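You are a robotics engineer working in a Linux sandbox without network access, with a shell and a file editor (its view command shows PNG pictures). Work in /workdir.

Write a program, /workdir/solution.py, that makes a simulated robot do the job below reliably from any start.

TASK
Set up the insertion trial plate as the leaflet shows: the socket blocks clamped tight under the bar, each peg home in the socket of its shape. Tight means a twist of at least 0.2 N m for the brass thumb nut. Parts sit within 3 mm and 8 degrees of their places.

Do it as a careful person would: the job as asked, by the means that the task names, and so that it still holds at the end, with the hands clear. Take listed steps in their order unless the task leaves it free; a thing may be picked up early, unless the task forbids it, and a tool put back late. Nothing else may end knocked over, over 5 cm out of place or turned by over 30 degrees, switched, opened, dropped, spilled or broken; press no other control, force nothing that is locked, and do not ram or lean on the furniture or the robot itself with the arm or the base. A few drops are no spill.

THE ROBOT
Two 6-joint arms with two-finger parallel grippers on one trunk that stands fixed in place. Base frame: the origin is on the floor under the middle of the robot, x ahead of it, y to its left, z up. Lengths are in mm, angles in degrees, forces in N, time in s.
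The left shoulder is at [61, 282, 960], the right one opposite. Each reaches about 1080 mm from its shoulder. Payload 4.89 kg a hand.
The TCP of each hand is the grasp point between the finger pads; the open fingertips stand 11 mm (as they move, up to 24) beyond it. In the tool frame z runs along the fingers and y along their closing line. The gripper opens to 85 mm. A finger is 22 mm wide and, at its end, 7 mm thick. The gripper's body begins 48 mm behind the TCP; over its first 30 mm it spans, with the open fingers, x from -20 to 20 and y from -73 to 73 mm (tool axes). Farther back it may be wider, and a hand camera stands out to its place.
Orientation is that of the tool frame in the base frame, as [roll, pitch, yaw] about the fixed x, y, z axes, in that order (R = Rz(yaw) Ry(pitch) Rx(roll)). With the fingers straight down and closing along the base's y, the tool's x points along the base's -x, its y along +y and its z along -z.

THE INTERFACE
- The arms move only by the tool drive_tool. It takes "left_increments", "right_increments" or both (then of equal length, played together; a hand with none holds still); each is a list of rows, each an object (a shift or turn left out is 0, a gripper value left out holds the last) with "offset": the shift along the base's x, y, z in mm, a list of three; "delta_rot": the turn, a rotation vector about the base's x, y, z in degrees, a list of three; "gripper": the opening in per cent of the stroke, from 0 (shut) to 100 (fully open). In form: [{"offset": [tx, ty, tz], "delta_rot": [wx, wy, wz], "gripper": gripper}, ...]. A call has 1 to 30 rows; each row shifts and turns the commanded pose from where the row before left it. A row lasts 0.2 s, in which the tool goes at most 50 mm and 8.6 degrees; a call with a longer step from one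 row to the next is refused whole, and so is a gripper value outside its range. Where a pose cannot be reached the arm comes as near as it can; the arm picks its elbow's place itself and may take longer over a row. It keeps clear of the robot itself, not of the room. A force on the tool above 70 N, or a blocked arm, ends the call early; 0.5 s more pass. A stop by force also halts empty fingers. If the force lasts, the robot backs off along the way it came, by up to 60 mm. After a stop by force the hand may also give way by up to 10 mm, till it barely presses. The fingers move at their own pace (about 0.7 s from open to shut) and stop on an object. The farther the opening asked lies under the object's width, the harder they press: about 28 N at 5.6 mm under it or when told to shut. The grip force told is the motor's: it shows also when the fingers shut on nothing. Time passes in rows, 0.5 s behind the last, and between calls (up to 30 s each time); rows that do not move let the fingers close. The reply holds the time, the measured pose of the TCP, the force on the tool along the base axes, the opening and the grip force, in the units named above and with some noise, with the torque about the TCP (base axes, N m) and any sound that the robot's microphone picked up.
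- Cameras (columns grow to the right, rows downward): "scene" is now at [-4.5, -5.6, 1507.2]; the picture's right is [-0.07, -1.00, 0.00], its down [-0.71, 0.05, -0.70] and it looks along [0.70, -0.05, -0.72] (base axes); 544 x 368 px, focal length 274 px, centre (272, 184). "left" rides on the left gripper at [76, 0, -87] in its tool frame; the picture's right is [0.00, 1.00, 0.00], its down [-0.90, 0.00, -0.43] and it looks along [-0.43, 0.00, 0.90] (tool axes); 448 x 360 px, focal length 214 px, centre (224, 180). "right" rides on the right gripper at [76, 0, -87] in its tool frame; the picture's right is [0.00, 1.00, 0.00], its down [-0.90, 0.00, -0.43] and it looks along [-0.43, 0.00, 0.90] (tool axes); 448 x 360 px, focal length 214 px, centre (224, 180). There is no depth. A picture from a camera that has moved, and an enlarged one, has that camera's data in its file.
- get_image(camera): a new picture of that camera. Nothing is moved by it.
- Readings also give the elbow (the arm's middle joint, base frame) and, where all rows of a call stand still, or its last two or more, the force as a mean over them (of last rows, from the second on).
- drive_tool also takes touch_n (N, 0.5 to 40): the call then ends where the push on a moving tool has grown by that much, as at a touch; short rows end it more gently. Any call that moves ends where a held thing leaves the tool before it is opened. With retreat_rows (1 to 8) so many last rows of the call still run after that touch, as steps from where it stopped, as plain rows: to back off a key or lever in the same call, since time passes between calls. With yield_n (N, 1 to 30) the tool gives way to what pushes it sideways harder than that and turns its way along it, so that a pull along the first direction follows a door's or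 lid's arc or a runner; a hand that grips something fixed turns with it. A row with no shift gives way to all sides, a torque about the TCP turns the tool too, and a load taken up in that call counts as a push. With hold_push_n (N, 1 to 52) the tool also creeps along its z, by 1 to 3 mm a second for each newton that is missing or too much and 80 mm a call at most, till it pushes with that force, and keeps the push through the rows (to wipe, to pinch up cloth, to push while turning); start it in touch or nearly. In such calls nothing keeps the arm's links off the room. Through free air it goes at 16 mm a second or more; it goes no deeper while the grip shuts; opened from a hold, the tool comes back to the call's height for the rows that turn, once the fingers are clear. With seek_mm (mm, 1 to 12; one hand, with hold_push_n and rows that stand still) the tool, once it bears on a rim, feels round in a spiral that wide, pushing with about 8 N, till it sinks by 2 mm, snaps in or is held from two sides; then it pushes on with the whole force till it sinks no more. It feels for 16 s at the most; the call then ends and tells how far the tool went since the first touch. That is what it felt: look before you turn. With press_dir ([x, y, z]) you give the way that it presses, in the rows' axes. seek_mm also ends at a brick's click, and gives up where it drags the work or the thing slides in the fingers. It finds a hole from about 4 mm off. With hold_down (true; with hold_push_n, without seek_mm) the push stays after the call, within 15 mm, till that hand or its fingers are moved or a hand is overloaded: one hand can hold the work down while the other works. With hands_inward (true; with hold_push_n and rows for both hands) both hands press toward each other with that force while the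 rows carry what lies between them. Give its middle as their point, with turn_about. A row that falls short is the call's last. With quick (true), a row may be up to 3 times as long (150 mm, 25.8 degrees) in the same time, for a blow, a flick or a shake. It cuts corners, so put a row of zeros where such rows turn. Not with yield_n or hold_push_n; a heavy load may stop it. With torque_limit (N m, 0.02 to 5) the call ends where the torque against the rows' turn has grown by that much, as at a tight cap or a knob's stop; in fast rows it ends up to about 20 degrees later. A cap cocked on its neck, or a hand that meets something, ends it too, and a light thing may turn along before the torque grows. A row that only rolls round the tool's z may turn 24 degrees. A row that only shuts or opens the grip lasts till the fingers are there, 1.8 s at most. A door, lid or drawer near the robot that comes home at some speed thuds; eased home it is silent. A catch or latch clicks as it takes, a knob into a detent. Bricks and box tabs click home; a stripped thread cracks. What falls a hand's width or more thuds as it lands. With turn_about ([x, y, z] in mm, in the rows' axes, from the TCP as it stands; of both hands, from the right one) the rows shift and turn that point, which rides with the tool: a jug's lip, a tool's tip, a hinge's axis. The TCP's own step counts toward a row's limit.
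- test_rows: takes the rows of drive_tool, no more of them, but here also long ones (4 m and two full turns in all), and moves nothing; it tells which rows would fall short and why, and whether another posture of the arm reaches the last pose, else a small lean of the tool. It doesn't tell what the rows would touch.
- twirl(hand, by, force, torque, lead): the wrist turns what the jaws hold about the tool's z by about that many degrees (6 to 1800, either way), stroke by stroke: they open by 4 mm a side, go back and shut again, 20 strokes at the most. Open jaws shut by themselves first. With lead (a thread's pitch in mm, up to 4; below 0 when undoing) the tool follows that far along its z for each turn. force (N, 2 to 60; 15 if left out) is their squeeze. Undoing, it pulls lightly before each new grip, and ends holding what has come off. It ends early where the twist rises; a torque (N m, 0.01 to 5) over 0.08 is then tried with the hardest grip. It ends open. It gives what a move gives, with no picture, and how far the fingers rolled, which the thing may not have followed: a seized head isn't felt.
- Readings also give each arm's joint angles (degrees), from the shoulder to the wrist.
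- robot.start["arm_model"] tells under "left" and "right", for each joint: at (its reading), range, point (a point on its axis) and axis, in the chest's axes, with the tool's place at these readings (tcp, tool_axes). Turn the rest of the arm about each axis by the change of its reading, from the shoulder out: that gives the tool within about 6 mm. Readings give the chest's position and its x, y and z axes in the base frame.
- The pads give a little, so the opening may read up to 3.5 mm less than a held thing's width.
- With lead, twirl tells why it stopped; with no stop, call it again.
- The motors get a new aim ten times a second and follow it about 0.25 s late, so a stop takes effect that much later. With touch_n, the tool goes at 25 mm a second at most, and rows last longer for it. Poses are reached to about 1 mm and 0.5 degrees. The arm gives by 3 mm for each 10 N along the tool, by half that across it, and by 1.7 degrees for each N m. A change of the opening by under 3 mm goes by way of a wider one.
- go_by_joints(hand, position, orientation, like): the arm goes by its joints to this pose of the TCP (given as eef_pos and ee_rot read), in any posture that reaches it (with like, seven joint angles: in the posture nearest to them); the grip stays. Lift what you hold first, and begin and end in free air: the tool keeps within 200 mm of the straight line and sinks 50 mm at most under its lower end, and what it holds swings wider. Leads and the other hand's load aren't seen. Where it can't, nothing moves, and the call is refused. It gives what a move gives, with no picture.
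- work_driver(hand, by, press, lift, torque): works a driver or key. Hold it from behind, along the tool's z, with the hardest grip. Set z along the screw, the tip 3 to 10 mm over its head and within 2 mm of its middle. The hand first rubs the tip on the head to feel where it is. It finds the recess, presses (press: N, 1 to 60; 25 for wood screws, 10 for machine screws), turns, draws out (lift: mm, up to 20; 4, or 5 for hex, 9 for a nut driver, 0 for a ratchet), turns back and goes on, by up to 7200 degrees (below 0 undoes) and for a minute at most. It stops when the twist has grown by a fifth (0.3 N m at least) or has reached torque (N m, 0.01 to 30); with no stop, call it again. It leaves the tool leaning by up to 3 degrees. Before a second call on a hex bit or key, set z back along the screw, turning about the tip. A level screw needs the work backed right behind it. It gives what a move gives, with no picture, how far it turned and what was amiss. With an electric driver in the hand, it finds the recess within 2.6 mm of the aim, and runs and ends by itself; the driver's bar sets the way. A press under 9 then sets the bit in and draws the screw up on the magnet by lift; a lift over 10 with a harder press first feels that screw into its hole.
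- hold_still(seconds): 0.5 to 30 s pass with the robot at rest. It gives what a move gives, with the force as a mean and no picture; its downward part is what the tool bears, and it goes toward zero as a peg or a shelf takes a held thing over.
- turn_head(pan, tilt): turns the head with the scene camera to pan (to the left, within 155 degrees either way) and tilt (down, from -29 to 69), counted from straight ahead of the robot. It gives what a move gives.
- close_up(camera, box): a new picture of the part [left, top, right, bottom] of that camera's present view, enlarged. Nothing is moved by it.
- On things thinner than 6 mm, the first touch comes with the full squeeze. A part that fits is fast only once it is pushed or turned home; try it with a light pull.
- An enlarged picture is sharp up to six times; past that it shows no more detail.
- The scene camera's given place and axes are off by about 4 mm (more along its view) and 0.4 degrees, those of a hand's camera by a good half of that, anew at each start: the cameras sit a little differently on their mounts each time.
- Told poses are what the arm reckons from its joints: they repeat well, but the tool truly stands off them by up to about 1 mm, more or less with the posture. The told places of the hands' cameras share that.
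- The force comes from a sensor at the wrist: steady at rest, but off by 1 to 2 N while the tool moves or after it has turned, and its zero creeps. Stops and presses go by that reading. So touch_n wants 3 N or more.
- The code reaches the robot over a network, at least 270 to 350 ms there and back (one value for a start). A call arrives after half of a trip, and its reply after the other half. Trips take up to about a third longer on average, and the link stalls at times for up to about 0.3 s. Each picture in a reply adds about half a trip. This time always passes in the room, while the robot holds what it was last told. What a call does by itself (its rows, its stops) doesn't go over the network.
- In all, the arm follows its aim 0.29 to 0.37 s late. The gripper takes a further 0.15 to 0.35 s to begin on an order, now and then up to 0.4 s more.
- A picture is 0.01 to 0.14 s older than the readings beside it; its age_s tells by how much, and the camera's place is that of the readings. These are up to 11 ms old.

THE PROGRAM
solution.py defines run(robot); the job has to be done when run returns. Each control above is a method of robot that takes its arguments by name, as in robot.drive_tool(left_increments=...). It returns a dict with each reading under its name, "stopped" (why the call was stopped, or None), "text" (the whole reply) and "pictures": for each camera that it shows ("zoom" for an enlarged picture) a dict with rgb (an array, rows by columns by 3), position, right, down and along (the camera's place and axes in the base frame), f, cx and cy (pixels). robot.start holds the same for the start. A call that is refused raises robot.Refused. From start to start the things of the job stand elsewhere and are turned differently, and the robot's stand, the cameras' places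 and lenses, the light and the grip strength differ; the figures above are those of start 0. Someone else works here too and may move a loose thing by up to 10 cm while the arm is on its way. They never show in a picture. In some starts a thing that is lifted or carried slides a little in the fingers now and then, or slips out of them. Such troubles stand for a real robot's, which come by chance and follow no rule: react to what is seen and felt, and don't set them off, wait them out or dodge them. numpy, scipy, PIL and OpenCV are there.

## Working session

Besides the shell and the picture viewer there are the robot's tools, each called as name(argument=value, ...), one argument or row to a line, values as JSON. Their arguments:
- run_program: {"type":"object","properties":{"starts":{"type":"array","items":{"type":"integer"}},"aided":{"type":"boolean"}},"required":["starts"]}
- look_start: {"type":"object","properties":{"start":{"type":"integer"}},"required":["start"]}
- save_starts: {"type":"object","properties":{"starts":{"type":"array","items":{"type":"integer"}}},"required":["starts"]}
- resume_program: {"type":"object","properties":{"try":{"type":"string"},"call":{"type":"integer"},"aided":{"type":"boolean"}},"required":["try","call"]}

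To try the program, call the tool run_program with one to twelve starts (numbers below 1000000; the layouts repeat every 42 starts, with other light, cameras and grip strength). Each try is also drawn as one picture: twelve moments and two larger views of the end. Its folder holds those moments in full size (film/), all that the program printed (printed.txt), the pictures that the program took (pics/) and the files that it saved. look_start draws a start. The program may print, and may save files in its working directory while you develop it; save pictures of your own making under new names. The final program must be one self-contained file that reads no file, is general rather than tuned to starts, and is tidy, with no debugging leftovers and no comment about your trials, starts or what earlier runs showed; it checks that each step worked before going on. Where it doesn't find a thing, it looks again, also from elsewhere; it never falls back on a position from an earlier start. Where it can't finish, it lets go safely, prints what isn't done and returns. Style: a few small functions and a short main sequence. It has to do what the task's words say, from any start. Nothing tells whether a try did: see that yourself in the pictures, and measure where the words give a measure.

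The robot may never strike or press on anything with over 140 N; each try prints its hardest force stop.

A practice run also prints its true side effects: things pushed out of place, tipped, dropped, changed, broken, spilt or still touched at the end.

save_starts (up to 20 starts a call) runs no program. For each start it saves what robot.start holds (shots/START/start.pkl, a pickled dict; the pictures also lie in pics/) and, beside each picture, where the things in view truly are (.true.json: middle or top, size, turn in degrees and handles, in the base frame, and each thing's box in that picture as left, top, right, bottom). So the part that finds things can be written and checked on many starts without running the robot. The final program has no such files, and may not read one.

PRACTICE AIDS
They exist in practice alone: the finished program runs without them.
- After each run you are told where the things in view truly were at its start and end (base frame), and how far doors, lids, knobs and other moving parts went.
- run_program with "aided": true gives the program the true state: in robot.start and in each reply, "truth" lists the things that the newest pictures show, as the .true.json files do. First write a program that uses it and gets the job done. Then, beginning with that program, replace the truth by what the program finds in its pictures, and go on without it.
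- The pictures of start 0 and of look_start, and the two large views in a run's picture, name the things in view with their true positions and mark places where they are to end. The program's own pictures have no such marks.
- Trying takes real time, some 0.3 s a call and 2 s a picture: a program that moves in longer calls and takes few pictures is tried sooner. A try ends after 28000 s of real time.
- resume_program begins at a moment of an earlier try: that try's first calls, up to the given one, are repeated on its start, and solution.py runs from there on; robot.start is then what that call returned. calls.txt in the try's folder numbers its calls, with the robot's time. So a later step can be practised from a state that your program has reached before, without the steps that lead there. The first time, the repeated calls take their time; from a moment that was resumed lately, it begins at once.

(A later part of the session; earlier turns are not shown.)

```bash
cd /workdir; cat src/c_arm.py src/d_bench.py | head -330
```

```text
# ------------------------------------------------------------------ the arms

HANDS = ("left", "right")
SIDE = {"left": 1, "right": -1}
ARM_LENGTH, WRIST_LIMIT, STROKE = 812.0, 168.0, 85.0
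TRAVEL_Z = TABLE_Z + 92     # nothing on the table but the leaflet reaches this high
STILL = [{}, {}]


class Mishap(Exception):
    """A step didn't work; it may be tried anew."""


def shoulder(hand):
    return np.array([60.0, 420 * SIDE[hand], 960])


def posture(hand, tools):
    """For tool poses: the distance from shoulder to wrist, the wrist's height,
    the heading of the arm, and the angle of its last joint."""
    across, along = tools[..., :3, 0], tools[..., :3, 2]
    pivot = tools[..., :3, 3] - 242 * along - shoulder(hand)
    distance = np.maximum(np.linalg.norm(pivot[..., :2], axis=-1), 140)
    heading = np.arctan2(pivot[..., 1], pivot[..., 0]) + SIDE[hand] * np.arcsin(133 / distance)
    ahead = np.stack([np.cos(heading), np.sin(heading), 0 * heading], -1)
    link = unit(np.cross(along, np.cross(Z, ahead)))
    wrist = pivot - 100 * link
    twist = np.arctan2((np.cross(link, across) * along).sum(-1), -(across * link).sum(-1))
    length = np.hypot((wrist * ahead).sum(-1), wrist[..., 2])
    return length, shoulder(hand)[2] + wrist[..., 2], np.degrees(heading), np.degrees(twist)


def reachable(hand, tools):
    length, height, _, twist = posture(hand, tools)
    return (length > 300) & (length < ARM_LENGTH) & (height > TABLE_Z + 135) & (abs(twist) < WRIST_LIMIT)


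def lean_of(tool):
    """The level rotation vector that leans a tool which points straight down into this one."""
    axis = np.cross(-Z, tool[:3, 2])
    return unit(axis) * np.degrees(np.arctan2(np.linalg.norm(axis), -tool[2, 2]))


def yaw_of(hand, tool):
    """The tool's turn about the vertical, counted the way round that its last joint goes."""
    upright = turn(-lean_of(tool)) @ tool
    yaw = np.degrees(np.arctan2(-upright[1, 0], -upright[0, 0]))
    expected = sum(posture(hand, tool)[2:])
    return expected + (yaw - expected + 180) % 360 - 180


def tool_pose(position, lean=(0, 0, 0), yaw=0):
    return shift(position) @ turn(lean) @ turn(yaw * Z) @ turn(180 * Y)


def poses_between(hand, start, end, step):
    """Poses along a straight line, turning the way that keeps the last joint in its range."""
    a, b = (np.concatenate([pose[:3, 3], lean_of(pose), [yaw_of(hand, pose)]]) for pose in (start, end))
    angle = np.linalg.norm((b - a)[3:5]) + abs(b[6] - a[6])
    count = int(max(np.linalg.norm((b - a)[:3]) / step, angle / 8) + 1)
    return [tool_pose(s[:3], s[3:6], s[6]) for s in np.linspace(a, b, count + 1)]


def viewpoint(hand, point, height, yaw):
    """A tool pose at this height from which the open hand's camera sees the point, or None."""
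    outward = unit((point - shoulder(hand)) * [1, 1, 0])
    for lean in (0, 10, 20, 30, 40):
        tool = tool_pose([0, 0, height], lean * np.cross(outward, Z), yaw)
        eye, ray = apply(tool, MOUNT[:3, 3]), tool[:3, :3] @ [-0.36, 0, 1]
        tool = shift(point - eye - ray * (point[2] - eye[2]) / ray[2]) @ tool
        if reachable(hand, tool):
            return tool
    return None


def zoom(robot, camera, whole, point, radius):
    """An enlarged part of the whole view of this camera that shows at least radius around the point."""
    extent = whole.size * np.clip(radius * whole.scale(point) / whole.size[1], 1 / 12, 1 / 2)
    centre = np.clip(whole.project(point), extent, whole.size - extent)
    box = np.round([*(centre - extent), *(centre + extent)]).astype(int).tolist()
    return robot.close_up(camera=camera, box=box)["pictures"]["zoom"]


class Arm:
    def __init__(self, robot, hand):
        self.robot, self.hand = robot, hand
        self.mount = MOUNT
        self.load = self.load_pose = self.load_width = None     # the held part; its pose in the tool frame
        self.lens = robot.start["pictures"][hand]
        self.note(robot.start)

    def note(self, reply):
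        self.tool = shift(reply[self.hand + "_eef_pos"])
        self.tool[:3, :3] = Rotation.from_euler("xyz", reply[self.hand + "_ee_rot"], degrees=True).as_matrix()
        self.opening = reply[self.hand + "_opening"]
        self.force = np.array(reply[self.hand + "_force"])
        return reply.get("stopped")

    def drive(self, rows, **options):
        """Plays rows of drive_tool. Returns why they were stopped, or None."""
        for begin in range(0, len(rows), 30):
            stopped = self.note(self.robot.drive_tool(**{self.hand + "_increments": rows[begin:begin + 30]}, **options))
            if stopped:
                return stopped
        return None

    def move(self, waypoints, step=45.0, **options):
        rows = []
        for start, end in zip([self.tool] + waypoints, waypoints):
            poses = poses_between(self.hand, start, end, step)
            rows += [{"offset": (b[:3, 3] - a[:3, 3]).tolist(), "delta_rot": rotvec_between(a, b).tolist()}
                     for a, b in zip(poses, poses[1:])]
        return self.drive(rows + STILL, **options)

    def set_opening(self, opening):
        self.drive([{"gripper": float(np.clip(100 * opening / STROKE, 0, 100))}])

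    def twirl(self, by, torque):
        """Turns the nut between the fingers. Returns how far, and why it stopped early."""
        reply = self.robot.twirl(hand=self.hand, by=float(by), torque=torque, lead=THREAD_PITCH)
        return reply.get("fingers rolled", 0), self.note(reply) or ""

    @property
    def solids(self):
        return hand_solids(self.opening, fingertip(self.opening))

    def outline(self):
        """The corners of the hand and of what it holds, in the tool frame."""
        corners = [solid.corners for solid in self.solids]
        return np.vstack(corners + ([apply(self.load_pose, self.load.shape.corners)] if self.load else []))

    def picture(self, point, radius):
        picture = zoom(self.robot, self.hand, View(self.lens, self.tool @ self.mount), point, radius)
        self.tool = told_camera(picture) @ inv(MOUNT)
        return picture

    def look(self, point, radius, things):
        """A view of what lies within radius of the point, but not behind the hand or these things."""
        picture = self.picture(point, radius)
        view = View(picture, self.tool @ self.mount)
        view.cover(self.solids[:-3], self.tool)
        for thing in things:
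            view.cover(thing.shape.solids, thing.pose)
        return view

    def calibrate(self):
        """Finds the camera's true place on the hand from the open fingers."""
        pictures = [self.picture(apply(self.tool, [5, 47 * side, -8]), 22) for side in (-1, 1)]
        score, mount = fit_mount(pictures)
        if score > 0.3:
            self.mount = mount
        return score > 0.3

# ------------------------------------------------------------------ the bench

TABLE_X, TABLE_Y = (556, 1100), (-720, 640)
PAINTS = {  # hue, saturation and brightness (that of the mat is 1), each from, to
    "red": ((340, 370), (0.5, 1), (0.2, 9)),
    "orange": ((10, 32), (0.55, 1), (0.2, 9)),
    "brass": ((28, 64), (0.33, 1), (0.2, 9)),
    "yellow": ((32, 62), (0.55, 1), (0.3, 9)),
    "green": ((105, 170), (0.42, 1), (0.12, 9)),
    "purple": ((238, 305), (0.38, 1), (0.2, 9)),
    "black": ((0, 360), (0, 0.6), (0, 0.36)),
}
GOOD_MATCH, SURE_MATCH = 0.25, 0.45
MARGINS = {1: np.inf, 2: 3.0, 3: 1.0, 5: 0.6, 9: 0.4}   # the cost of the hand coming nearer than so many mm


@dataclass(eq=False)
class Thing:
    name: str
    shape: Shape
    paint: str = None           # the steel pegs have none
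    seat: "Thing" = None        # what it is fitted to
    place: np.ndarray = None    # its pose there, in the frame of the seat
    depth: float = 0.0          # how far above its place it first meets the seat
    thread: float = 0.0         # how much of that way it has to be screwed down
    pose: np.ndarray = None     # where it is, if that is known
    last: np.ndarray = None     # where it was last seen or let go, once it has been lost

    @property
    def goal(self):
        return self.seat.pose @ self.place

    @property
    def middle(self):
        return self.shape.middle(self.pose)

    @property
    def upright(self):
        return any((self.pose @ twin)[2, 2] > 0.98 for twin in self.shape.twins)

    @property
    def home(self):
        if self.pose is None or self.seat.pose is None:
            return False
        return self.is_near(raised(self.goal, np.clip(self.pose[2, 3] - self.goal[2, 3], 0, self.thread)), 3, 8)

    def is_near(self, pose, distance, angle):
        pose = self.shape.nearest_twin(pose, self.pose)
        return (np.linalg.norm(self.shape.middle(pose) - self.middle) < distance
                and angle_between(pose, self.pose) < angle + 15 * (self.shape is NUT))

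    def lose(self):
        self.pose, self.last = None, self.last if self.pose is None else self.pose

    def distance(self, points):
        local = apply(inv(self.pose), points)
        return np.min([solid.distance(local) for solid in self.shape.solids], 0)


class Relief:
    """The height of the things on the table, in cells of 1 mm."""
    CORNER, SIZE = np.array([400, -900]), np.array([900, 1800])

    def __init__(self, things):
        self.heights = np.zeros(self.SIZE, np.float32)
        for thing in things:
            for solid in thing.shape.solids:
                cells = self.cells(apply(thing.pose, solid.corners))
                (x0, y0), (x1, y1) = cells.min(0), cells.max(0) + 1
                feet = grid(np.arange(x0, x1), np.arange(y0, y1), [TABLE_Z]) + [*self.CORNER, 0]
                enter, leave = solid.crossing(*(apply(inv(thing.pose), feet + z * Z) for z in (0, 500)))
                patch = self.heights[x0:x1, y0:y1]
                patch[:] = np.maximum(patch, ((TABLE_Z + 500 * leave) * (enter < leave)).reshape(patch.shape))
            for outline, floor in thing.shape.pockets * thing.upright:
                corners = apply(thing.pose, Prism(outline, floor, floor).corners[:len(outline)])
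                self.fill(self.heights, corners, corners[:, 2].mean())

    def cells(self, points):
        return np.clip(points[..., :2] - self.CORNER + 0.5, 0, self.SIZE - 1).astype(np.int32)

    def fill(self, layer, corners, value):
        return cv2.fillConvexPoly(layer, self.cells(corners)[:, ::-1].copy(), float(value))

    def read(self, layer, points):
        return layer.take(self.cells(points) @ [self.SIZE[1], 1])

    @cached_property
    def ground(self):
        return np.maximum(cv2.erode(self.heights, disc(2)), TABLE_Z)

    @cached_property
    def padded(self):
        return {margin: cv2.dilate(self.heights, disc(margin)) + margin for margin in MARGINS}

    def rests(self, points, spots):
        """Where, over each spot, the origin of a body with these points comes to rest."""
        heights = self.read(self.ground, spots[:, None, :2] + points[:, :2]) - points[:, 2]
        return np.column_stack([spots[:, :2], heights.max(1)])

    def cost(self, tool, width):
        """The cost of the hand coming as near to the things as it does at this pose."""
        points = apply(tool, hand_points(width))
        cells = self.cells(points) @ [self.SIZE[1], 1]
        return sum(cost for margin, cost in MARGINS.items() if (points[:, 2] < self.padded[margin].take(cells)).any())


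class Bench:
    """The two arms, and what is known of the things on the table."""

    def __init__(self, robot):
        self.robot = robot
        self.arms = {hand: Arm(robot, hand) for hand in HANDS}
        self.plate, self.holder = Thing("plate", PLATE), Thing("peg holder", HOLDER, "orange")
        self.leaflet = Thing("leaflet", LEAFLET)
        self.blocks = [Thing(f"{colour} block", BLOCKS[colour], colour, self.plate,
                             shift(POCKET_X - 11, y, -POCKET_DEPTH) @ turn(-90 * Z), POCKET_DEPTH)
                       for (colour, _), y in zip(LEAFLET_ORDER, POCKET_YS)]
        level = TONGUE_HEIGHT - POCKET_DEPTH
        self.bar = Thing("bar", BAR, "black", self.plate, shift(STUD_X, 0, level) @ turn(90 * Z), STUD_HEIGHT - level)
        level += BAR_HEIGHT
        self.nuts = [Thing(f"{hand} nut", NUT, "brass", self.plate, shift(STUD_X, y, level), STUD_HEIGHT - level,
                           THREAD_START) for hand, y in zip(HANDS, STUD_YS)]
        self.clamped, self.mat = False, None    # mat: the corners of the work surface
        self.pegs = [Thing(f"{name} peg", PEGS[name], None, block, shift(0, 0, BLOCK_HEIGHT - SOCKET_DEPTH), SOCKET_DEPTH)
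                     for (_, name), block in zip(LEAFLET_ORDER, self.blocks)]
        self.parts = self.blocks + [self.bar] + self.nuts + self.pegs

    def known(self, *but):
        things = [self.plate, self.holder, self.leaflet] + self.parts
        return [thing for thing in things if thing.pose is not None and thing not in but]

    def missing(self, among=None):
        return [thing for thing in among or [self.holder] + self.parts if thing.pose is None]

    def loose(self):
        return [part for part in self.parts if part.pose is not None and not part.home]

    def aloft(self, arm, tool):
        """The pose over this one at which the hand and its load pass above the things."""
        outline = arm.outline()
        tool = raised(tool, max(0, TRAVEL_Z - apply(tool, outline)[:, 2].min()))
        inward = unit((shoulder(arm.hand) - tool[:3, 3]) * [1, 1, 0])
        for _ in range(40):
            if self.leaflet.pose is not None and self.leaflet.distance(apply(tool, outline)).min() < 1:
                tool = shift(-3 * X) @ tool
            elif posture(arm.hand, tool)[0] > ARM_LENGTH:
                tool = shift(3 * inward) @ tool
            else:
                break
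        return tool

    def travel(self, arm, target):
        """Straight up out of the things, and then to above the target."""
        start = self.aloft(arm, arm.tool)
        rise = [raised(arm.tool, min(start[2, 3] - arm.tool[2, 3], 40))]
        path = poses_between(arm.hand, start, self.aloft(arm, target), 42)
        stopped = arm.move(rise + [self.aloft(arm, pose) for pose in path], 49)
        if stopped:
            raise Mishap(f"the {arm.hand} arm was stopped: {stopped}")

    def park(self, hand):
        rest = tool_pose([430, 590 * SIDE[hand], 1020])
        if np.linalg.norm((self.arms[hand].tool - rest)[:3, 3]) > 20:
            self.travel(self.arms[hand], rest)

    def go_over(self, hand, target):
        """Parks the other arm and takes this one, with open fingers, to above the target."""
        self.park(HANDS[hand == HANDS[0]])
        arm = self.arms[hand]
        self.travel(arm, target)
        if arm.opening < STROKE - 3:
            arm.set_opening(STROKE)
        return arm

    def views_of(self, point, radius, height=TRAVEL_Z + 15, yaws=(-65, 0, 65)):
        """Views of the point from the hand on its side, so far as that can get there."""
```

```bash
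cd /workdir; cat src/c_arm.py src/d_bench.py | tail -n +331; cat src/e_plan.py
```

```text
        hand = HANDS[int(point[1] < 0)]
        tools = [tool for tool in (viewpoint(hand, point, height, yaw) for yaw in yaws) if tool is not None]
        return [self.go_over(hand, tool).look(point, radius, self.known(self.plate, self.holder)) for tool in tools]

    def explain(self, views):
        for view, thing in product(views, self.known(self.leaflet)):
            view.explain(thing.shape, thing.pose)


# ------------------------------------------------------------------ finding things


def head_views(bench):
    for hand in HANDS:
        bench.park(hand)
    bench.robot.turn_head(pan=0, tilt=44)
    whole = bench.robot.get_image(camera="scene")["pictures"]["scene"]
    centres = [np.array([775, y, TABLE_Z + 20]) for y in (380, -40, -460)]
    pictures = [zoom(bench.robot, "scene", View(whole, told_camera(whole)), at, 205) for at in centres]
    return [View(picture, told_camera(picture)) for picture in pictures]


def hand_views(bench):
    centres = [np.array([x, y, TABLE_Z]) for y in (450, 150, -150, -450) for x in (700, 920)]
    return [view for at in centres for view in bench.views_of(at, 190, TABLE_Z + 260, [0])]


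def near_views(bench):
    """Views of the places around which things were lost."""
    centres = []
    for thing in bench.missing():
        if thing.last is not None and all(np.linalg.norm((thing.last[:3, 3] - at)[:2]) > 90 for at in centres):
            centres.append(np.append(thing.last[:2, 3], TABLE_Z))
    return [view for at in centres for view in bench.views_of(at, 190, TABLE_Z + 230)]


def table_map(views, xs, ys, z):
    """The table seen from above, as hue, saturation and brightness (the usual one is 1); NaN where unseen."""
    points = grid(xs, ys, [z])
    rgb = np.full((len(points), 3), np.nan, np.float32)
    for view in views:
        rows, cols, seen = view.lookup(points)
        rgb[seen] = view.smooth[rows[seen], cols[seen]]
    hsv = cv2.cvtColor(np.nan_to_num(rgb)[None], cv2.COLOR_RGB2HSV)[0] + 0 * rgb
    hsv[:, 2] /= np.nanmedian(hsv[:, 2])
    return points.reshape(len(xs), len(ys), 3), hsv.reshape(len(xs), len(ys), 3)


def blobs(points, mask):
    """The points of each connected patch of the mask."""
    mask = cv2.morphologyEx(mask.astype(np.uint8), cv2.MORPH_CLOSE, np.ones((3, 3)))
    count, labels = cv2.connectedComponents(cv2.morphologyEx(mask, cv2.MORPH_OPEN, np.ones((3, 3))))
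    return [points[labels == label] for label in range(1, count)]


def find_plate(bench, views):
    middle = shift(850, 0, TABLE_Z + PLATE_HEIGHT)
    poses = [middle @ turn(yaw * Z) for yaw in span(15, 1.5)]
    rough = search(PLATE, views, poses, grid(span(150, 4), span(300, 4), [0]), 2.5)[0][1]
    close = bench.views_of(rough[:3, 3], 150, yaws=[0])
    if close:
        poses = [rough @ turn(yaw * Z) for yaw in span(2.5, 0.5)]
        pose = search(PLATE, close, poses, grid(span(26, 2), span(26, 2), [0]), 1.2)[0][1]
        score, pose = settle(PLATE, close, pose)
        if score > GOOD_MATCH:
            bench.plate.pose = pose


def align(views, plate):
    """Shifts the views so that they show the plate where the hand's close look has found it."""
    seen = search(PLATE, views, [plate.pose], grid(span(26, 1), span(26, 1), [0]), 1.2)[0][1]
    for view in views:
        view.camera = shift((plate.pose - seen)[:3, 3]) @ view.camera


def find_mat(bench, views):
    """It is the big patch of the most usual colour."""
    points, hsv = table_map(views, np.arange(480, TABLE_X[1], 4), np.arange(*TABLE_Y, 4), TABLE_Z)
    tint = hsv[..., 1:2] * np.stack([np.cos(np.radians(hsv[..., 0])), np.sin(np.radians(hsv[..., 0]))], -1)
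    usual = np.nanmedian(tint[points[..., 0] > 650], 0)
    alike = (np.linalg.norm(tint - usual, axis=2) < 0.35 * np.linalg.norm(usual)) & (hsv[..., 2] > 0.6)
    patch = max(blobs(points, alike), key=len)
    bench.mat = cv2.convexHull(patch[:, :2].astype(np.float32))[:, 0]


def find_leaflet(bench, views):
    """Its foot is the near side of the big white patch; from there it leans back."""
    points, hsv = table_map(views, np.arange(880, 1300, 3), np.arange(*TABLE_Y, 3), TABLE_Z)
    white = (hsv[..., 1] < 0.3) & (hsv[..., 2] > 0.82 * np.nanpercentile(hsv[..., 2], 96))
    behind = bench.plate.distance(points + [-20, 0, 6]) > 0
    patches = [patch for patch in blobs(points, white & behind) if np.ptp(patch[:, 1]) > 100 and len(patch) > 300]
    if patches:
        hull = cv2.convexHull(np.vstack(patches)[:, :2].astype(np.float32))
        outline = cv2.approxPolyDP(hull, 8, True)[:, 0].astype(float)
        sides = np.roll(outline, -1, 0) - outline
        near = sides[:, 1].argmin()
        foot = [*outline[near] + sides[near] / 2, TABLE_Z]
        bench.leaflet.pose = frame(foot, unit(np.append(-sides[near], 0)), Z) @ turn(25 * Y)


def painted_spots(views, thing):
    """Where the views show patches of the thing's colour, those of about its size first."""
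    points, hsv = table_map(views, np.arange(*TABLE_X, 2), np.arange(*TABLE_Y, 2), TABLE_Z + 12)
    (low, high), *others = PAINTS[thing.paint]
    mask = (hsv[..., 0] - low) % 360 <= high - low
    for channel, (low, high) in enumerate(others, 1):
        mask &= (hsv[..., channel] >= low) & (hsv[..., channel] <= high)
    length, width, height = np.ptp(thing.shape.solids[0].corners, axis=0)
    area = max(length, width) * (min(length, width) + height)
    sized = [(abs(np.log(4 * len(patch) / area)), patch.mean(0)) for patch in blobs(points, mask)]
    return [spot for misfit, spot in sorted(sized, key=first) if misfit < 1.5]


def peg_spots(bench, views, attitudes):
    """Where the views show something like a peg in one of these attitudes, the clearest first."""
    relief, found = Relief(bench.known()), []
    bench.explain(views)
    for centre in grid(np.arange(*TABLE_X, 45), np.arange(*TABLE_Y, 45), [TABLE_Z]):
        showing = [view for view in views if view.lookup(centre[None] + 10 * Z)[2].all()]
        for pose in [ANY_PEG.resting(attitude) for attitude in attitudes if showing]:
            shifts = relief.rests(apply(pose, ANY_PEG.hull[::3]), spots_around(centre, 21, 3)) - centre
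            found += search(ANY_PEG, showing, [shift(centre) @ pose], shifts, 2)
    spots = []
    for _, pose in sorted(found, key=first, reverse=True)[:400]:
        if all(np.linalg.norm((ANY_PEG.middle(pose) - spot)[:2]) > 28 for spot in spots):
            spots.append(ANY_PEG.middle(pose))
    return spots


def unclaimed(bench, spots, margin):
    """Those spots at which no known part is."""
    others = bench.known(bench.plate, bench.holder)
    return [spot for spot in spots if all(other.distance(spot) > margin for other in others)]


def inspect(bench, things, spot):
    """Takes a close look at the spot. The thing that it shows best, if any, gets its pose."""
    size = max(thing.shape.radius(np.eye(4)) for thing in things)
    views = bench.views_of(spot, min(size + 42, 170))
    if not views:
        return
    bench.explain(views)
    relief, radius, found = Relief(bench.known()), 20 + size / 10, []
    for thing in things:
        may_lie = thing.last is not None
        attitudes = [np.eye(4)] + thing.shape.fallen * may_lie
        score, pose = find(thing.shape, views, relief, spots_around(spot, radius), attitudes)
        found.append((score, pose, thing))
        if may_lie and score < SURE_MATCH:
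            score, pose = find_propped(thing.shape, views, relief, spots_around(spot, radius, 4), pose)
            found.append((score - 0.06, pose, thing))
    score, pose, thing = max(found, key=first)
    if score > GOOD_MATCH:
        thing.pose = pose


def find_parts(bench, views):
    """Looks closely at the spots where these views may show the missing things."""
    for thing in bench.missing():
        for spot in unclaimed(bench, painted_spots(views, thing), 3)[:4] if thing.paint else []:
            if thing.pose is None:
                inspect(bench, [thing], spot)
    if pegs := bench.missing(bench.pegs):
        may_lie = any(peg.last is not None for peg in pegs)
        spots = peg_spots(bench, views, [np.eye(4)] + ANY_PEG.fallen * may_lie)
        for spot in unclaimed(bench, spots, 0)[:len(pegs) + 3]:
            if bench.missing(pegs) and unclaimed(bench, [spot], 0):
                inspect(bench, bench.missing(pegs), spot)


def look_where_last(bench, thing):
    views = bench.views_of(thing.shape.middle(thing.last), min(thing.shape.radius(thing.last) + 42, 170), yaws=[0])
    bench.explain(views)
    score, pose = settle(thing.shape, views, thing.last) if views else (0, None)
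    if score > 1.4 * GOOD_MATCH:
        thing.pose = pose


def survey(bench):
    """Finds the missing things: where they last were, else near there, else from the head, else from the hands."""
    lost = [thing for thing in bench.missing() if thing.last is not None]
    for thing in sorted(lost, key=lambda thing: thing.last[1, 3]):
        look_where_last(bench, thing)
    for take_views in (near_views, head_views, hand_views):
        views = take_views(bench) if bench.missing(bench.parts) else []
        if views and bench.plate.pose is None:
            find_plate(bench, views)
        if views and bench.plate.pose is not None:
            if take_views is head_views:
                align(views, bench.plate)
            if bench.mat is None:
                find_mat(bench, views)
                find_leaflet(bench, views)
            find_parts(bench, views)

# ------------------------------------------------------------------ choosing grasps

MOVE_COST = 10.0    # of one more picking up and putting down
# The cost of holding a grip's point so far from the fingertips and so far off their middle.
HOLDS = {(10, 0): 0.0, (4, 0): 0.9, (0, 0): 2.5}
CORNER_HOLDS = {(depth, side * aside): cost for side in (1, -1)
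                for depth, aside, cost in ((4, 6, 1.5), (2, 6, 2.0), (2, 8, 2.5), (0, 3.5, 3.0))}


@dataclass(eq=False)
class Grasp:
    tool: np.ndarray    # in the part's frame
    width: float
    cost: float = 0.0

    @cached_property
    def corners(self):
        solids = hand_solids(self.width + 2 * GAP, fingertip(self.width))
        return apply(self.tool, np.vstack([solid.corners for solid in solids]))


@cache
def grasps_of(shape, rough):
    """Each grip of the shape, either way round, at each tilt and hold; with rough, also the less sure ones."""
    grips, holds = (shape.grips + shape.rough_grips, HOLDS | CORNER_HOLDS) if rough else (shape.grips, HOLDS)
    tilts = np.array([4, 8, 12, *range(17, 180, 7)])
    grasps = {}
    for (number, (point, closing, width)), side, tilt in product(enumerate(grips), (1, -1), [0, *tilts, *-tilts, 180]):
        axes = frame(point, side * closing, apply(turn(tilt * closing), X if closing[2] else -Z))
        for (depth, aside), cost in holds.items():
            tool = axes @ shift(aside, 0, depth - fingertip(width))
            points = apply(tool, hand_points(width))
            if all(solid.distance(points[abs(points).max(1) < 170]).min() > 1.5 for solid in shape.solids):
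                for twin in shape.twins:
                    grasp = Grasp(twin @ tool, width, cost + (number >= len(shape.grips)))
                    grasps[tuple(np.round(grasp.tool, 1).flat)] = grasp
    return list(grasps.values())


def stopovers(bench, shape, attitudes):
    """Poses on free parts of the mat, well away from its edge, in which a part can be put down for a while."""
    relief = Relief(bench.known())
    mat = cv2.erode(relief.fill(np.zeros(relief.SIZE, np.uint8), bench.mat, 1), disc(20))
    room = cv2.distanceTransform(mat * (relief.heights == 0), cv2.DIST_L2, 5)
    spots, poses = grid(np.arange(620, 881, 15), span(510, 15), [TABLE_Z]), []
    for attitude, yaw in product(attitudes, range(0, 360, 30)):
        pose = shift(3 * Z * (attitude[2, 2] < 0.5)) @ turn(yaw * Z) @ shape.resting(attitude)
        gap = relief.read(room, spots[:, None] + apply(pose, shape.hull)).min(1)
        worth = np.where(gap > 12, np.minimum(gap, 70) - abs(spots - [680, 0, TABLE_Z]).sum(1) / 10, -np.inf)
        for _ in range(6):
            if np.isfinite(worth.max()):
                spot = spots[worth.argmax()]
                poses.append(shift(spot) @ pose)
                worth[np.linalg.norm(spots - spot, axis=1) < 90] = -np.inf
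    return poses


def grasp_costs(grasps, poses):
    """The cost of each grasp at each pose of a part, for each hand, if nothing else were on the table."""
    held, corners = np.array([grasp.tool for grasp in grasps]), np.array([grasp.corners for grasp in grasps])

    @cache
    def attitude_costs(*up):
        lean = np.degrees(np.arccos(np.clip(-held[:, :3, 2] @ up[:3], -1, 1)))
        gap = (corners @ up[:3]).min(1) + up[3] - TABLE_Z
        cost = sum(np.where(gap < margin, cost, 0) for margin, cost in MARGINS.items()) + lean ** 2 / 250
        return np.where(lean < 56, cost + [grasp.cost for grasp in grasps], np.inf)

    costs = np.array([attitude_costs(*pose[2].round(3)) for pose in poses])[..., None].repeat(2, -1)
    for pose, row in zip(poses, costs):
        some = np.isfinite(row[:, 0])
        for side, hand in enumerate(HANDS):
            tools = pose @ held[some]
            length, _, _, twist = posture(hand, raised(tools, 40))
            strain = (twist / 120) ** 2 + np.maximum(length - 795, 0) / 10
            row[some, side] += np.where(reachable(hand, tools) & (length < ARM_LENGTH), strain, np.inf)
    return costs


def cheapest_route(costs, ends):
    """The cheapest chain of moves from pose 0, as (grasp, pose) indices, given the cost of
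    each grasp at each pose and that of ending at each pose."""
    to_go, stages = ends, []
    for _ in range(4):
        onward = costs + to_go[:, None]
        through = costs + onward.min(0) + MOVE_COST
        stages.append((through.argmin(1), onward.argmin(0)))
        to_go = np.minimum(ends, through.min(1))
    route, pose = [], 0
    for best_grasp, best_pose in reversed(stages if np.isfinite(to_go[0]) else []):
        if not np.isfinite(ends[pose]):
            route.append((best_grasp[pose], best_pose[best_grasp[pose]]))
            pose = route[-1][1]
    return route


def plan_move(bench, part, goals, rough):
    """The next move on the part's way to one of the goals, as (hand, grasp, pose, whether
    that is a goal), or None. A part is put down on the way if one grasp can't do it all."""
    relief, grasps = Relief(bench.known(part)), grasps_of(part.shape, rough)
    poses = [part.pose] + goals + stopovers(bench, part.shape, [np.eye(4)] if part.upright else part.shape.fallen)
    ends = np.full(len(poses), np.inf)
    ends[1:1 + len(goals)] = [angle_between(part.pose, goal) / 90 for goal in goals]
    costs, checked = grasp_costs(grasps, poses), set()
    useful = np.flatnonzero(np.isfinite(costs).any((0, 2)))
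    costs, grasps = costs[:, useful], [grasps[k] for k in useful]
    while grasps and (route := cheapest_route(costs.reshape(len(poses), -1), ends)):
        unchecked = {0, *(index for _, index in route)} - checked
        if not unchecked:
            (grasp, hand), index = divmod(route[0][0], 2), route[0][1]
            return HANDS[hand], grasps[grasp], poses[index], len(route) == 1
        for index in unchecked:
            for k in np.flatnonzero(np.isfinite(costs[index]).any(1)):
                costs[index, k] += relief.cost(poses[index] @ grasps[k].tool, grasps[k].width)
        checked |= unchecked
    return None
```

```bash
cd /workdir; cat src/f_work.py src/g_main.py src/x_dev.py src/x8.py; cat mk.sh tools/ed.py tools/d.py
```

```text
# ------------------------------------------------------------------ handling parts

PUSH = {"hold_push_n": 10, "press_dir": [0, 0, -1]}


def look_at(arm, part, pose, margin, things):
    radius = np.linalg.norm(np.ptp(part.shape.corners, axis=0)) / 2
    return arm.look(part.shape.middle(pose), min(radius + margin, 150), things)


def accept(part, found, least):
    score, pose = found
    if score < least:
        part.lose()
        raise Mishap(f"the {part.name} isn't where it should be")
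    part.pose = part.shape.nearest_twin(pose, part.pose)


def look_again(bench, arm, part):
    """Renews the pose of a loose part that should lie under the hand."""
    views = [look_at(arm, part, part.pose, 22, bench.known(part))]
    attitude = shift(-part.pose[:3, 3]) @ part.pose
    score, pose = find(part.shape, views, Relief(bench.known(part)), spots_around(part.middle, 10), [attitude])
    accept(part, max(settle(part.shape, views, part.pose), (score - 0.03, pose), key=first), GOOD_MATCH)


def confirm(bench, arm, part):
    """Renews the pose of a part that should be just where it is thought to be."""
    views = [look_at(arm, part, part.pose, 12, bench.known(part))]
    accept(part, settle(part.shape, views, part.pose), 0.7 * GOOD_MATCH)


def lower(arm, tool):
    """Goes down to this pose, which should be free."""
    stopped = arm.move([tool], 5, touch_n=7)
    if stopped and arm.tool[2, 3] > tool[2, 3] + 2.5:
        raise Mishap(f"the {arm.hand} hand was stopped: {stopped}")


def pick(bench, part, goals, rough):
    """Takes up the part. Returns the arm, the part's next pose, and whether that is a goal."""
    for _ in range(3):
        planned, move = part.pose, plan_move(bench, part, goals, rough)
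        if move is None:
            raise Mishap(f"no grasp takes the {part.name} where it has to go")
        hand, grasp, target, arrives = move
        arm = bench.go_over(hand, part.pose @ grasp.tool)
        look_again(bench, arm, part)
        if part.is_near(planned, 3, 4):
            break
    arm.set_opening(grasp.width + 2 * GAP)
    lower(arm, raised(part.pose @ grasp.tool, 32))
    confirm(bench, arm, part)
    lower(arm, part.pose @ grasp.tool)
    arm.set_opening(0)
    if not -(11 if rough else 4.5) < arm.opening - grasp.width < (6 if rough else 2.5):
        arm.set_opening(grasp.width + 2 * GAP)
        raise Mishap(f"the fingers missed the {part.name}")
    arm.load, arm.load_pose, arm.load_width = part, inv(grasp.tool), arm.opening
    part.lose()
    return arm, target, arrives


def check_hold(bench, arm):
    """Renews the pose of the held part in the fingers, where it may have slid. Returns the view."""
    part, expected = arm.load, arm.tool @ arm.load_pose
    view = look_at(arm, part, expected, 25, bench.known(part.seat))
    expected, closing = arm.tool @ arm.load_pose, arm.tool[:3, 1]
    pads = frame(apply(arm.tool, 12 * Z), closing, unit(Z - closing[2] * closing))
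    same = fit(part.shape, [view], expected, pads, (1.2, 0.6, 0.1, 0.4, 1.2, 0.4))
    slid = fit(part.shape, [view], expected, pads, (9, 0.6, 9, 0.4, 14, 0.4))
    score, pose = slid if slid[0] > same[0] + 0.06 else same
    if score > 0.7 * GOOD_MATCH:
        arm.load_pose = inv(arm.tool) @ pose
    view.cover(part.shape.solids, arm.tool @ arm.load_pose)
    return view


def bring(bench, arm, target, height):
    """Takes the held part to this height over the target. Returns a view of both."""
    bench.travel(arm, target @ inv(arm.load_pose))
    check_hold(bench, arm)
    arm.load.last = raised(target, arm.load.thread)
    lower(arm, raised(target, height) @ inv(arm.load_pose))
    return check_hold(bench, arm)


def release(bench, arm, pose):
    arm.set_opening(arm.opening + 2 * GAP)
    arm.load.pose, arm.load = pose, None
    bench.go_over(arm.hand, arm.tool)


def put_down(bench, arm, target):
    part = arm.load
    bring(bench, arm, target, 9)
    arm.move([raised(target, -7) @ inv(arm.load_pose)], 2.5, touch_n=5)
    release(bench, arm, target)
    look_again(bench, arm, part)


def fit_in(bench, arm, target):
    """Pushes the held part into its seat; if it stays on the rim, it feels for the way in."""
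    part, seat = arm.load, arm.load.seat
    view = bring(bench, arm, target, part.depth + 7)
    _, seen = fit(seat.shape, [view], seat.pose, shift(target[:3, 3]), (1.5, 1.5, 0.1, 0.1, 0.1, 0.6))
    tool = raised(seen @ inv(seat.pose) @ target, part.thread) @ inv(arm.load_pose)
    arm.move([raised(tool, part.depth - part.thread + 3), tool], 2.5, touch_n=8)
    arm.drive(3 * STILL, **PUSH)
    print("  inserted", part.name, (arm.tool - tool)[:3, 3], arm.force)
    if arm.tool[2, 3] > tool[2, 3] + 1.8:
        arm.drive(3 * STILL, **PUSH, seek_mm=3)
        print("  inserted after seek", part.name, (arm.tool - tool)[:3, 3], arm.force)
    if arm.tool[2, 3] > tool[2, 3] + min(0.55 * (part.depth - part.thread), 7):
        raise Mishap(f"the {part.name} didn't go in")
    release(bench, arm, raised(target, part.thread))
    confirm(bench, arm, part)


def carry(bench, part, goals, deliver):
    """Takes the part to one of the goals, by way of the table if one grasp can't do it all."""
    for _ in range(4):
        arm, target, arrives = pick(bench, part, goals, rough=deliver is put_down)
        print(part.name, arm.hand, "lean", lean_of(arm.tool), "to", target[:3, 3], arrives)
        (deliver if arrives else put_down)(bench, arm, target)
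        if arrives:
            return
    raise Mishap(f"the {part.name} gets no nearer to its place")


def set_aside(bench, part):
    """Stands the part upright on a free spot. Loose parts that leave no room for the hand go first."""
    neighbours = sorted(bench.loose(), key=lambda other: other.distance(apply(part.pose, part.shape.hull)).min())
    for other in [part] + [other for other in neighbours if other is not part][:3]:
        goals = stopovers(bench, other.shape, [np.eye(4)])
        if plan_move(bench, other, goals, rough=True):
            return carry(bench, other, goals, put_down)
    raise Mishap(f"the hands can't get at the {part.name}")


def let_go(bench, arm):
    """Puts what the hand still holds down on a free spot, or notes where it has fallen."""
    if arm.load and arm.opening > arm.load_width / 2:
        relief, grasp = Relief(bench.known()), Grasp(inv(arm.load_pose), round(arm.opening))
        poses = stopovers(bench, arm.load.shape, [np.eye(4)] + arm.load.shape.fallen)
        costs = grasp_costs([grasp], poses)[:, 0, HANDS.index(arm.hand)]
        costs += [min(relief.cost(pose @ grasp.tool, grasp.width), 99) for pose in poses]
        put_down(bench, arm, poses[costs.argmin()])
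    elif arm.load:
        way = (arm.tool - arm.load.last)[:3, 3] * [1, 1, 0]
        arm.load.last = shift(unit(way) * max(0, np.linalg.norm(way) - 70)) @ arm.load.last
    arm.load = None


# ------------------------------------------------------------------ the steps

PATIENCE = 14   # so many tries in a row may bring the job no further
SNUG, TIGHT = 0.1, (0.28, 0.25, 0.23)   # N m; a lesser twist is asked for only if the fingers slip


def calibrate(bench, hand):
    for x, y in ((720, 200), (660, 420), (760, 0)):
        if bench.go_over(hand, tool_pose([x, y * SIDE[hand], 900])).calibrate():
            return


def is_in_the_way(bench, other, part):
    """Whether that other part lies on the plate, or where the fingers have to turn this one."""
    points = apply(other.pose, other.shape.hull) * [1, 1, 0] + (TABLE_Z + 3) * Z
    by_stud = part in bench.nuts and np.linalg.norm((points - part.goal[:3, 3])[:, :2], axis=1).min() < 38
    return by_stud or bench.plate.distance(points).min() < -1


def install(bench, part):
    """One step nearer: clears the part's place, stands it where it can be gripped, or fits it."""
    goals = [part.goal @ twin for twin in part.shape.twins]
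    in_the_way = [other for other in bench.loose() if other is not part and is_in_the_way(bench, other, part)]
    if in_the_way or not part.upright or not plan_move(bench, part, goals, rough=False):
        return set_aside(bench, (in_the_way + [part])[0])
    carry(bench, part, goals, fit_in)
    if not part.home:
        raise Mishap(f"the {part.name} doesn't sit right")


def grip_on(hand, nut):
    """The tool's pose round the nut, as upright as the arm's reach allows."""
    outward = unit((nut.middle - shoulder(hand)) * [1, 1, 0])
    for lean in range(16):
        tool = tool_pose(nut.pose[:3, 3] + 10 * Z, lean * np.cross(outward, Z)) @ shift(0, 0, 6.5 - lean / 3 - fingertip(25))
        if reachable(hand, raised(tool, nut.goal[2, 3] + nut.thread - nut.pose[2, 3])):
            break
    return tool


def reach_for_nut(bench, nut):
    hand = HANDS[int(nut.middle[1] < 0)]
    arm = bench.go_over(hand, grip_on(hand, nut))
    arm.set_opening(25 + 2 * GAP)
    lower(arm, raised(grip_on(hand, nut), 25))
    confirm(bench, arm, nut)
    return arm


def screw(arm, nut, by, torque):
    """Turns the nut on by so many degrees or till the torque. Returns how far, and whether it was reached."""
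    lower(arm, grip_on(arm.hand, nut))
    rolled, stopped = arm.twirl(by, torque)
    nut.pose = raised(nut.pose, -min(THREAD_PITCH * rolled / 360, nut.pose[2, 3] - nut.goal[2, 3]))
    if stopped and "twist" not in stopped and "too hard" not in stopped:
        raise Mishap(f"the {arm.hand} hand was stopped: {stopped}")
    return rolled, "torque asked for" in stopped


def run_down(bench, nut):
    """Turns the nut down to just above the bar."""
    def turns_left():
        return (nut.pose[2, 3] - nut.goal[2, 3] - 0.5) / THREAD_PITCH

    arm = reach_for_nut(bench, nut) if turns_left() > 0.1 else None
    while turns_left() > 0.1:
        rolled, reached = screw(arm, nut, 360 * min(turns_left(), 1), SNUG)
        if turns_left() > 1 and (reached or rolled < 6):
            raise Mishap(f"the {nut.name} doesn't turn freely")


def tighten(bench, nut, torque):
    """Returns how far the fingers turned till the nut held this torque, or None if it never did."""
    arm, total = reach_for_nut(bench, nut), 0
    for _ in range(3):
        rolled, reached = screw(arm, nut, 240, torque)
        total += rolled
        if reached and (rolled < 20 or torque == SNUG):
            return total
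    return None


def clamp(bench):
    """One nut tightened alone would lever the bar up, so they take turns till neither gives."""
    left, right = bench.nuts
    for nut in (left, right):
        run_down(bench, nut)
    tighten(bench, right, SNUG)
    slips, before = 0, None
    for nut in (left, right) * 4:
        turned = tighten(bench, nut, TIGHT[min(slips, len(TIGHT) - 1)])
        if None not in (before, turned) and turned < 30:
            bench.clamped = True
            return
        slips, before = slips + (turned is None), turned
    raise Mishap("the nuts don't get tight")


def undone(bench):
    """The steps still to do, in the leaflet's order, as (name, part)."""
    steps = [(f"fit the {part.name}", part) for part in bench.parts if not part.home]
    if not bench.clamped:
        steps.insert(sum(part not in bench.pegs for _, part in steps), ("tighten the nuts", None))
    return steps


def next_step(bench):
    part = undone(bench)[0][1]
    if part is None:
        clamp(bench)
    elif part.pose is not None and part.seat.pose is not None:
        install(bench, part)
    else:
        survey(bench)
        for t in bench.known(): print(t.name, t.middle)
        for thing in (part.seat, part):
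            if thing.pose is None:
                raise Mishap(f"the {thing.name} isn't to be seen")


def recover(bench):
    """After a mishap the hands are emptied, and all that is loose is looked at anew."""
    for arm in bench.arms.values():
        let_go(bench, arm)
    for thing in [bench.holder] + bench.loose() + bench.blocks * (not bench.bar.home):
        thing.lose()
    survey(bench)


def run(robot):
    bench = Bench(robot)
    for hand in HANDS:
        calibrate(bench, hand)
    step, patience = next_step, PATIENCE
    while (to_do := undone(bench)) and patience:
        try:
            step(bench)
            step = next_step
        except Mishap as mishap:
            print("MISHAP", mishap)
            step = recover
        patience = PATIENCE if len(undone(bench)) < len(to_do) and step is next_step else patience - 1
    for hand in HANDS:
        bench.park(hand)
    print("NOT DONE" if undone(bench) else "ALL DONE", [name for name, _ in undone(bench)])

# ---- dev instrumentation
import pickle as _pk, time as _tm
np.set_printoptions(precision=2, suppress=True, linewidth=200)
_N=[0]; _LOG=[]
def _draw(view, items, text):
    im=view.rgb.astype(np.uint8).copy(); im[view.clear<140]//=2
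    for shape,pose,c in items:
        p,n=visible_edges(shape,pose,view)
        for q in view.project(p[view.lookup(p)[2]]):
            if abs(q).max()<5000: cv2.circle(im,(int(q[0]*16),int(q[1]*16)),10,c,-1,cv2.LINE_AA,4)
    cv2.putText(im,text,(3,13),0,.45,(0,0,0),3); cv2.putText(im,text,(3,13),0,.45,(255,255,0),1)
    _N[0]+=1; cv2.imwrite("d%03d.jpg"%_N[0],im[...,::-1]); return _N[0]
def _name(shape):
    for k,v in [*BLOCKS.items(),*PEGS.items(),("bar",BAR),("nut",NUT),("plate",PLATE),("holder",HOLDER)]:
        if v is shape: return k
_depth=[0]
def _wrap(fn):
    def inner(shape,views,*a,**k):
        _depth[0]+=1
        try: s,p=fn(shape,views,*a,**k)
        finally: _depth[0]-=1
        if _depth[0]==0:
            n=_draw(views[0],[(shape,p,(255,0,0))],"%d %s %s %.2f"%(_N[0]+1,fn.__name__,_name(shape),s))
            d="" if fn.__name__.startswith("find") else "d %s %s"%((p-a[0])[:3,3],rotvec_between(a[0],p))
            print("   [%d] %s %s %.2f"%(n,fn.__name__,_name(shape),s),p[:3,3],rotvec_between(np.eye(4),p),d)
        return s,p
    return inner
fit,settle,find,find_propped=_wrap(fit),_wrap(settle),_wrap(find),_wrap(find_propped)
_VIEWS=[]
_views_of=Bench.views_of
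def _vo(bench,point,radius,*a,**k):
    V=_views_of(bench,point,radius,*a,**k)
    if len(V)>1: _VIEWS.append(dict(n=_N[0],point=point,radius=radius,views=[(v.rgb.astype(np.uint8),v.camera,v.focal,v.centre,v.clear.astype(np.float16)) for v in V],
        things={t.name:(t.pose,t.last) for t in [bench.plate,bench.holder,bench.leaflet]+bench.parts},mat=bench.mat,truth=[t for e in _LOG[-len(V):] for t in e[4] or []]))
    print(" VIEWS",len(_VIEWS)-1 if len(V)>1 else "",point,"r",int(radius),"n",len(V))
    return V
Bench.views_of=_vo
class _Spy:
    def __init__(s,r):
        s._r=r; s.start=r.start; s.Refused=r.Refused; s.n=0
        if "left" not in r.start.get("pictures",{}):
            s.start=dict(r.hold_still(seconds=0.5)); s.start["pictures"]={h:r.get_image(camera=h)["pictures"][h] for h in HANDS}
    def __getattr__(s,k):
        f=getattr(s._r,k)
        def call(**a):
            r=f(**a); s.n+=1
            if k in("close_up","get_image"): _LOG.append((s.n,_N[0],a,r["pictures"],r.get("truth")))
            h=a.get("hand") or ("left" if "left_increments" in a else "right" if "right_increments" in a else None)
            opt={x:y for x,y in a.items() if not x.endswith("increments")}
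            if h and(opt or r.get("stopped") or 1):
                print("  #%d t%.0f %s %s"%(s.n,r["t"],k,opt),np.array(r[h+"_eef_pos"]),"F",np.array(r[h+"_force"]),"o",r[h+"_opening"],*(["STOP:",r["stopped"][:170]] if r.get("stopped") else []))
                if k!="drive_tool" or "seek_mm" in a: print("     ",[l for l in r["text"].split("\n") if not l.startswith(("left_","right_","chest","head","t:"))])
            for key in r:
                if "sound" in key or "heard" in key: print("  #%d"%s.n,key,r[key])
            return r
        return call
_run=run
import builtins as _b
_OUT=open("dev.txt","w") if __name__!="solution" else None
_KEY=[]
def print(*a):
    line=" ".join(str(x) for x in a); _OUT.write(line+"\n"); _OUT.flush()
    if line.startswith(("MISHAP","NOT DONE","ALL DONE","Not","Try","The ")): _KEY.append(line[:150])
def run(robot):
    t=_tm.process_time()
    try: _run(_Spy(robot))
    finally:
        _b.print("\n".join(_KEY[-10:]),"cpu %.0f s"%(_tm.process_time()-t)); _pk.dump(_LOG,open("log.pkl","wb")); _pk.dump(_VIEWS,open("views.pkl","wb"))

def run(robot):
    bench = Bench(robot)
    for hand in HANDS:
        calibrate(bench, hand)
    survey(bench)
    print("The survey misses", [t.name for t in bench.missing()])
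    rng=np.random.default_rng(int(abs(robot.start["left_eef_pos"][0]*10+robot.start["right_eef_pos"][1]*1000)))
    def truth(part):
        for h in HANDS: bench.park(h)
        bench.robot.turn_head(pan=0, tilt=44)
        T=bench.robot.get_image(camera="scene")["truth"]
        key=part.name.split()[0] if part.shape is not NUT else "nut"
        return [(t["centre"],t["yaw"],t["tilt"]) for t in T if key in t["name"]]
    order=list(rng.permutation([7,8,9,10,4,5,rng.integers(4),rng.integers(4)]))
    for k in order:
        part=bench.parts[k]
        if part.pose is None or not part.upright: continue
        try:
            arm,target,_=pick(bench,part,stopovers(bench,part.shape,[np.eye(4)]),False)
            way=unit((bench.plate.pose-arm.tool)[:3,3]*[1,1,0])
            far=rng.choice([0,0,rng.uniform(0,200)])
            bench.travel(arm,shift(way*far)@arm.tool)
            d=(way*rng.uniform(5,35)).tolist()
            arm.drive([{"offset":d,"gripper":100*min(85,arm.opening+14)/85}]+[{"offset":d}]*4+STILL)
            arm.load_width=999; let_go(bench,arm)
            print("DROP",part.name,truth(part))
        except Mishap as m:
            print("PICKFAIL",part.name,m)
        step,n=recover,0
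        for i in range(8):
            try:
                if step is recover: recover(bench)
                step=None
                if part.pose is None: raise Mishap("not seen")
                print("FOUND",part.name,part.middle,"tilt",np.degrees(np.arccos(np.clip(part.pose[2,2],-1,1))).round())
                if part.upright: break
                set_aside(bench,part)
            except Mishap as m:
                print("FAIL",part.name,m); step=recover; n+=1
                if n==3: break
        print("The result",part.name,"ok" if part.pose is not None and part.upright else "BAD",n)
        print("TRUTH",truth(part), "missing",[t.name for t in bench.missing()])
        if bench.missing(bench.parts): break
#!/bin/bash
# mk.sh [main file] : dev build
cd /workdir
cat src/a_shapes.py src/b_vision.py src/c_arm.py src/d_bench.py $(ls src/e_*.py src/f_*.py 2>/dev/null) > lib.py
cat lib.py ${1:-src/g_main.py} src/x_dev.py > solution.py
python -m pyflakes solution.py 2>/dev/null | head; python -c "import solution"
def sub(path, old, new, count=1):
    s=open(path).read(); assert old in s, (path, old[:60]); open(path,'w').write(s.replace(old,new,count))
def between(path, a, b, new):
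    s=open(path).read(); i=s.index(a); j=s.index(b,i) if b else len(s); open(path,'w').write(s[:i]+new+s[j:])
A,B,C,D,E,F,G=['/workdir/src/%s.py'%n for n in 'a_shapes b_vision c_arm d_bench e_plan f_work g_main'.split()]
import sys,pickle,glob,time
sys.path.insert(0,'/workdir')
import numpy as np, cv2
from lib import *
np.set_printoptions(precision=2,suppress=True,linewidth=160)
def logs(pat='runs/00[89]_start*'):
    for d in sorted(glob.glob('/workdir/'+pat)):
        yield d.split('start')[-1], pickle.load(open(d+'/log.pkl','rb'))
def draw(view,items,img=None,k=1):
    im=view.rgb.astype(np.uint8).copy() if img is None else img
    if img is None and k!=1: im=cv2.resize(im,None,fx=k,fy=k,interpolation=cv2.INTER_CUBIC)
    for shape,pose,*c in items:
        p,n=visible_edges(shape,pose,view)
        for q in (view.project(p)+.5)*k-.5:
            if abs(q).max()<5000: cv2.circle(im,(int(q[0]*16),int(q[1]*16)),10,c[0] if c else (255,0,0),-1,cv2.LINE_AA,4)
    return im
def label(im,t):
    im=np.ascontiguousarray(im); cv2.putText(im,t,(3,13),0,.45,(0,0,0),3); cv2.putText(im,t,(3,13),0,.45,(255,255,0),1); return im
def sheet(ims,cols,out,scale=1):
    h=max(i.shape[0] for i in ims);w=max(i.shape[1] for i in ims)
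    rows=-(-len(ims)//cols);S=np.zeros((rows*h,cols*w,3),np.uint8)
    for k,i in enumerate(ims): S[k//cols*h:k//cols*h+i.shape[0],k%cols*w:k%cols*w+i.shape[1]]=i
    if scale!=1: S=cv2.resize(S,None,fx=scale,fy=scale,interpolation=cv2.INTER_AREA)
    cv2.imwrite('/workdir/pics/'+out,S[...,::-1])
```

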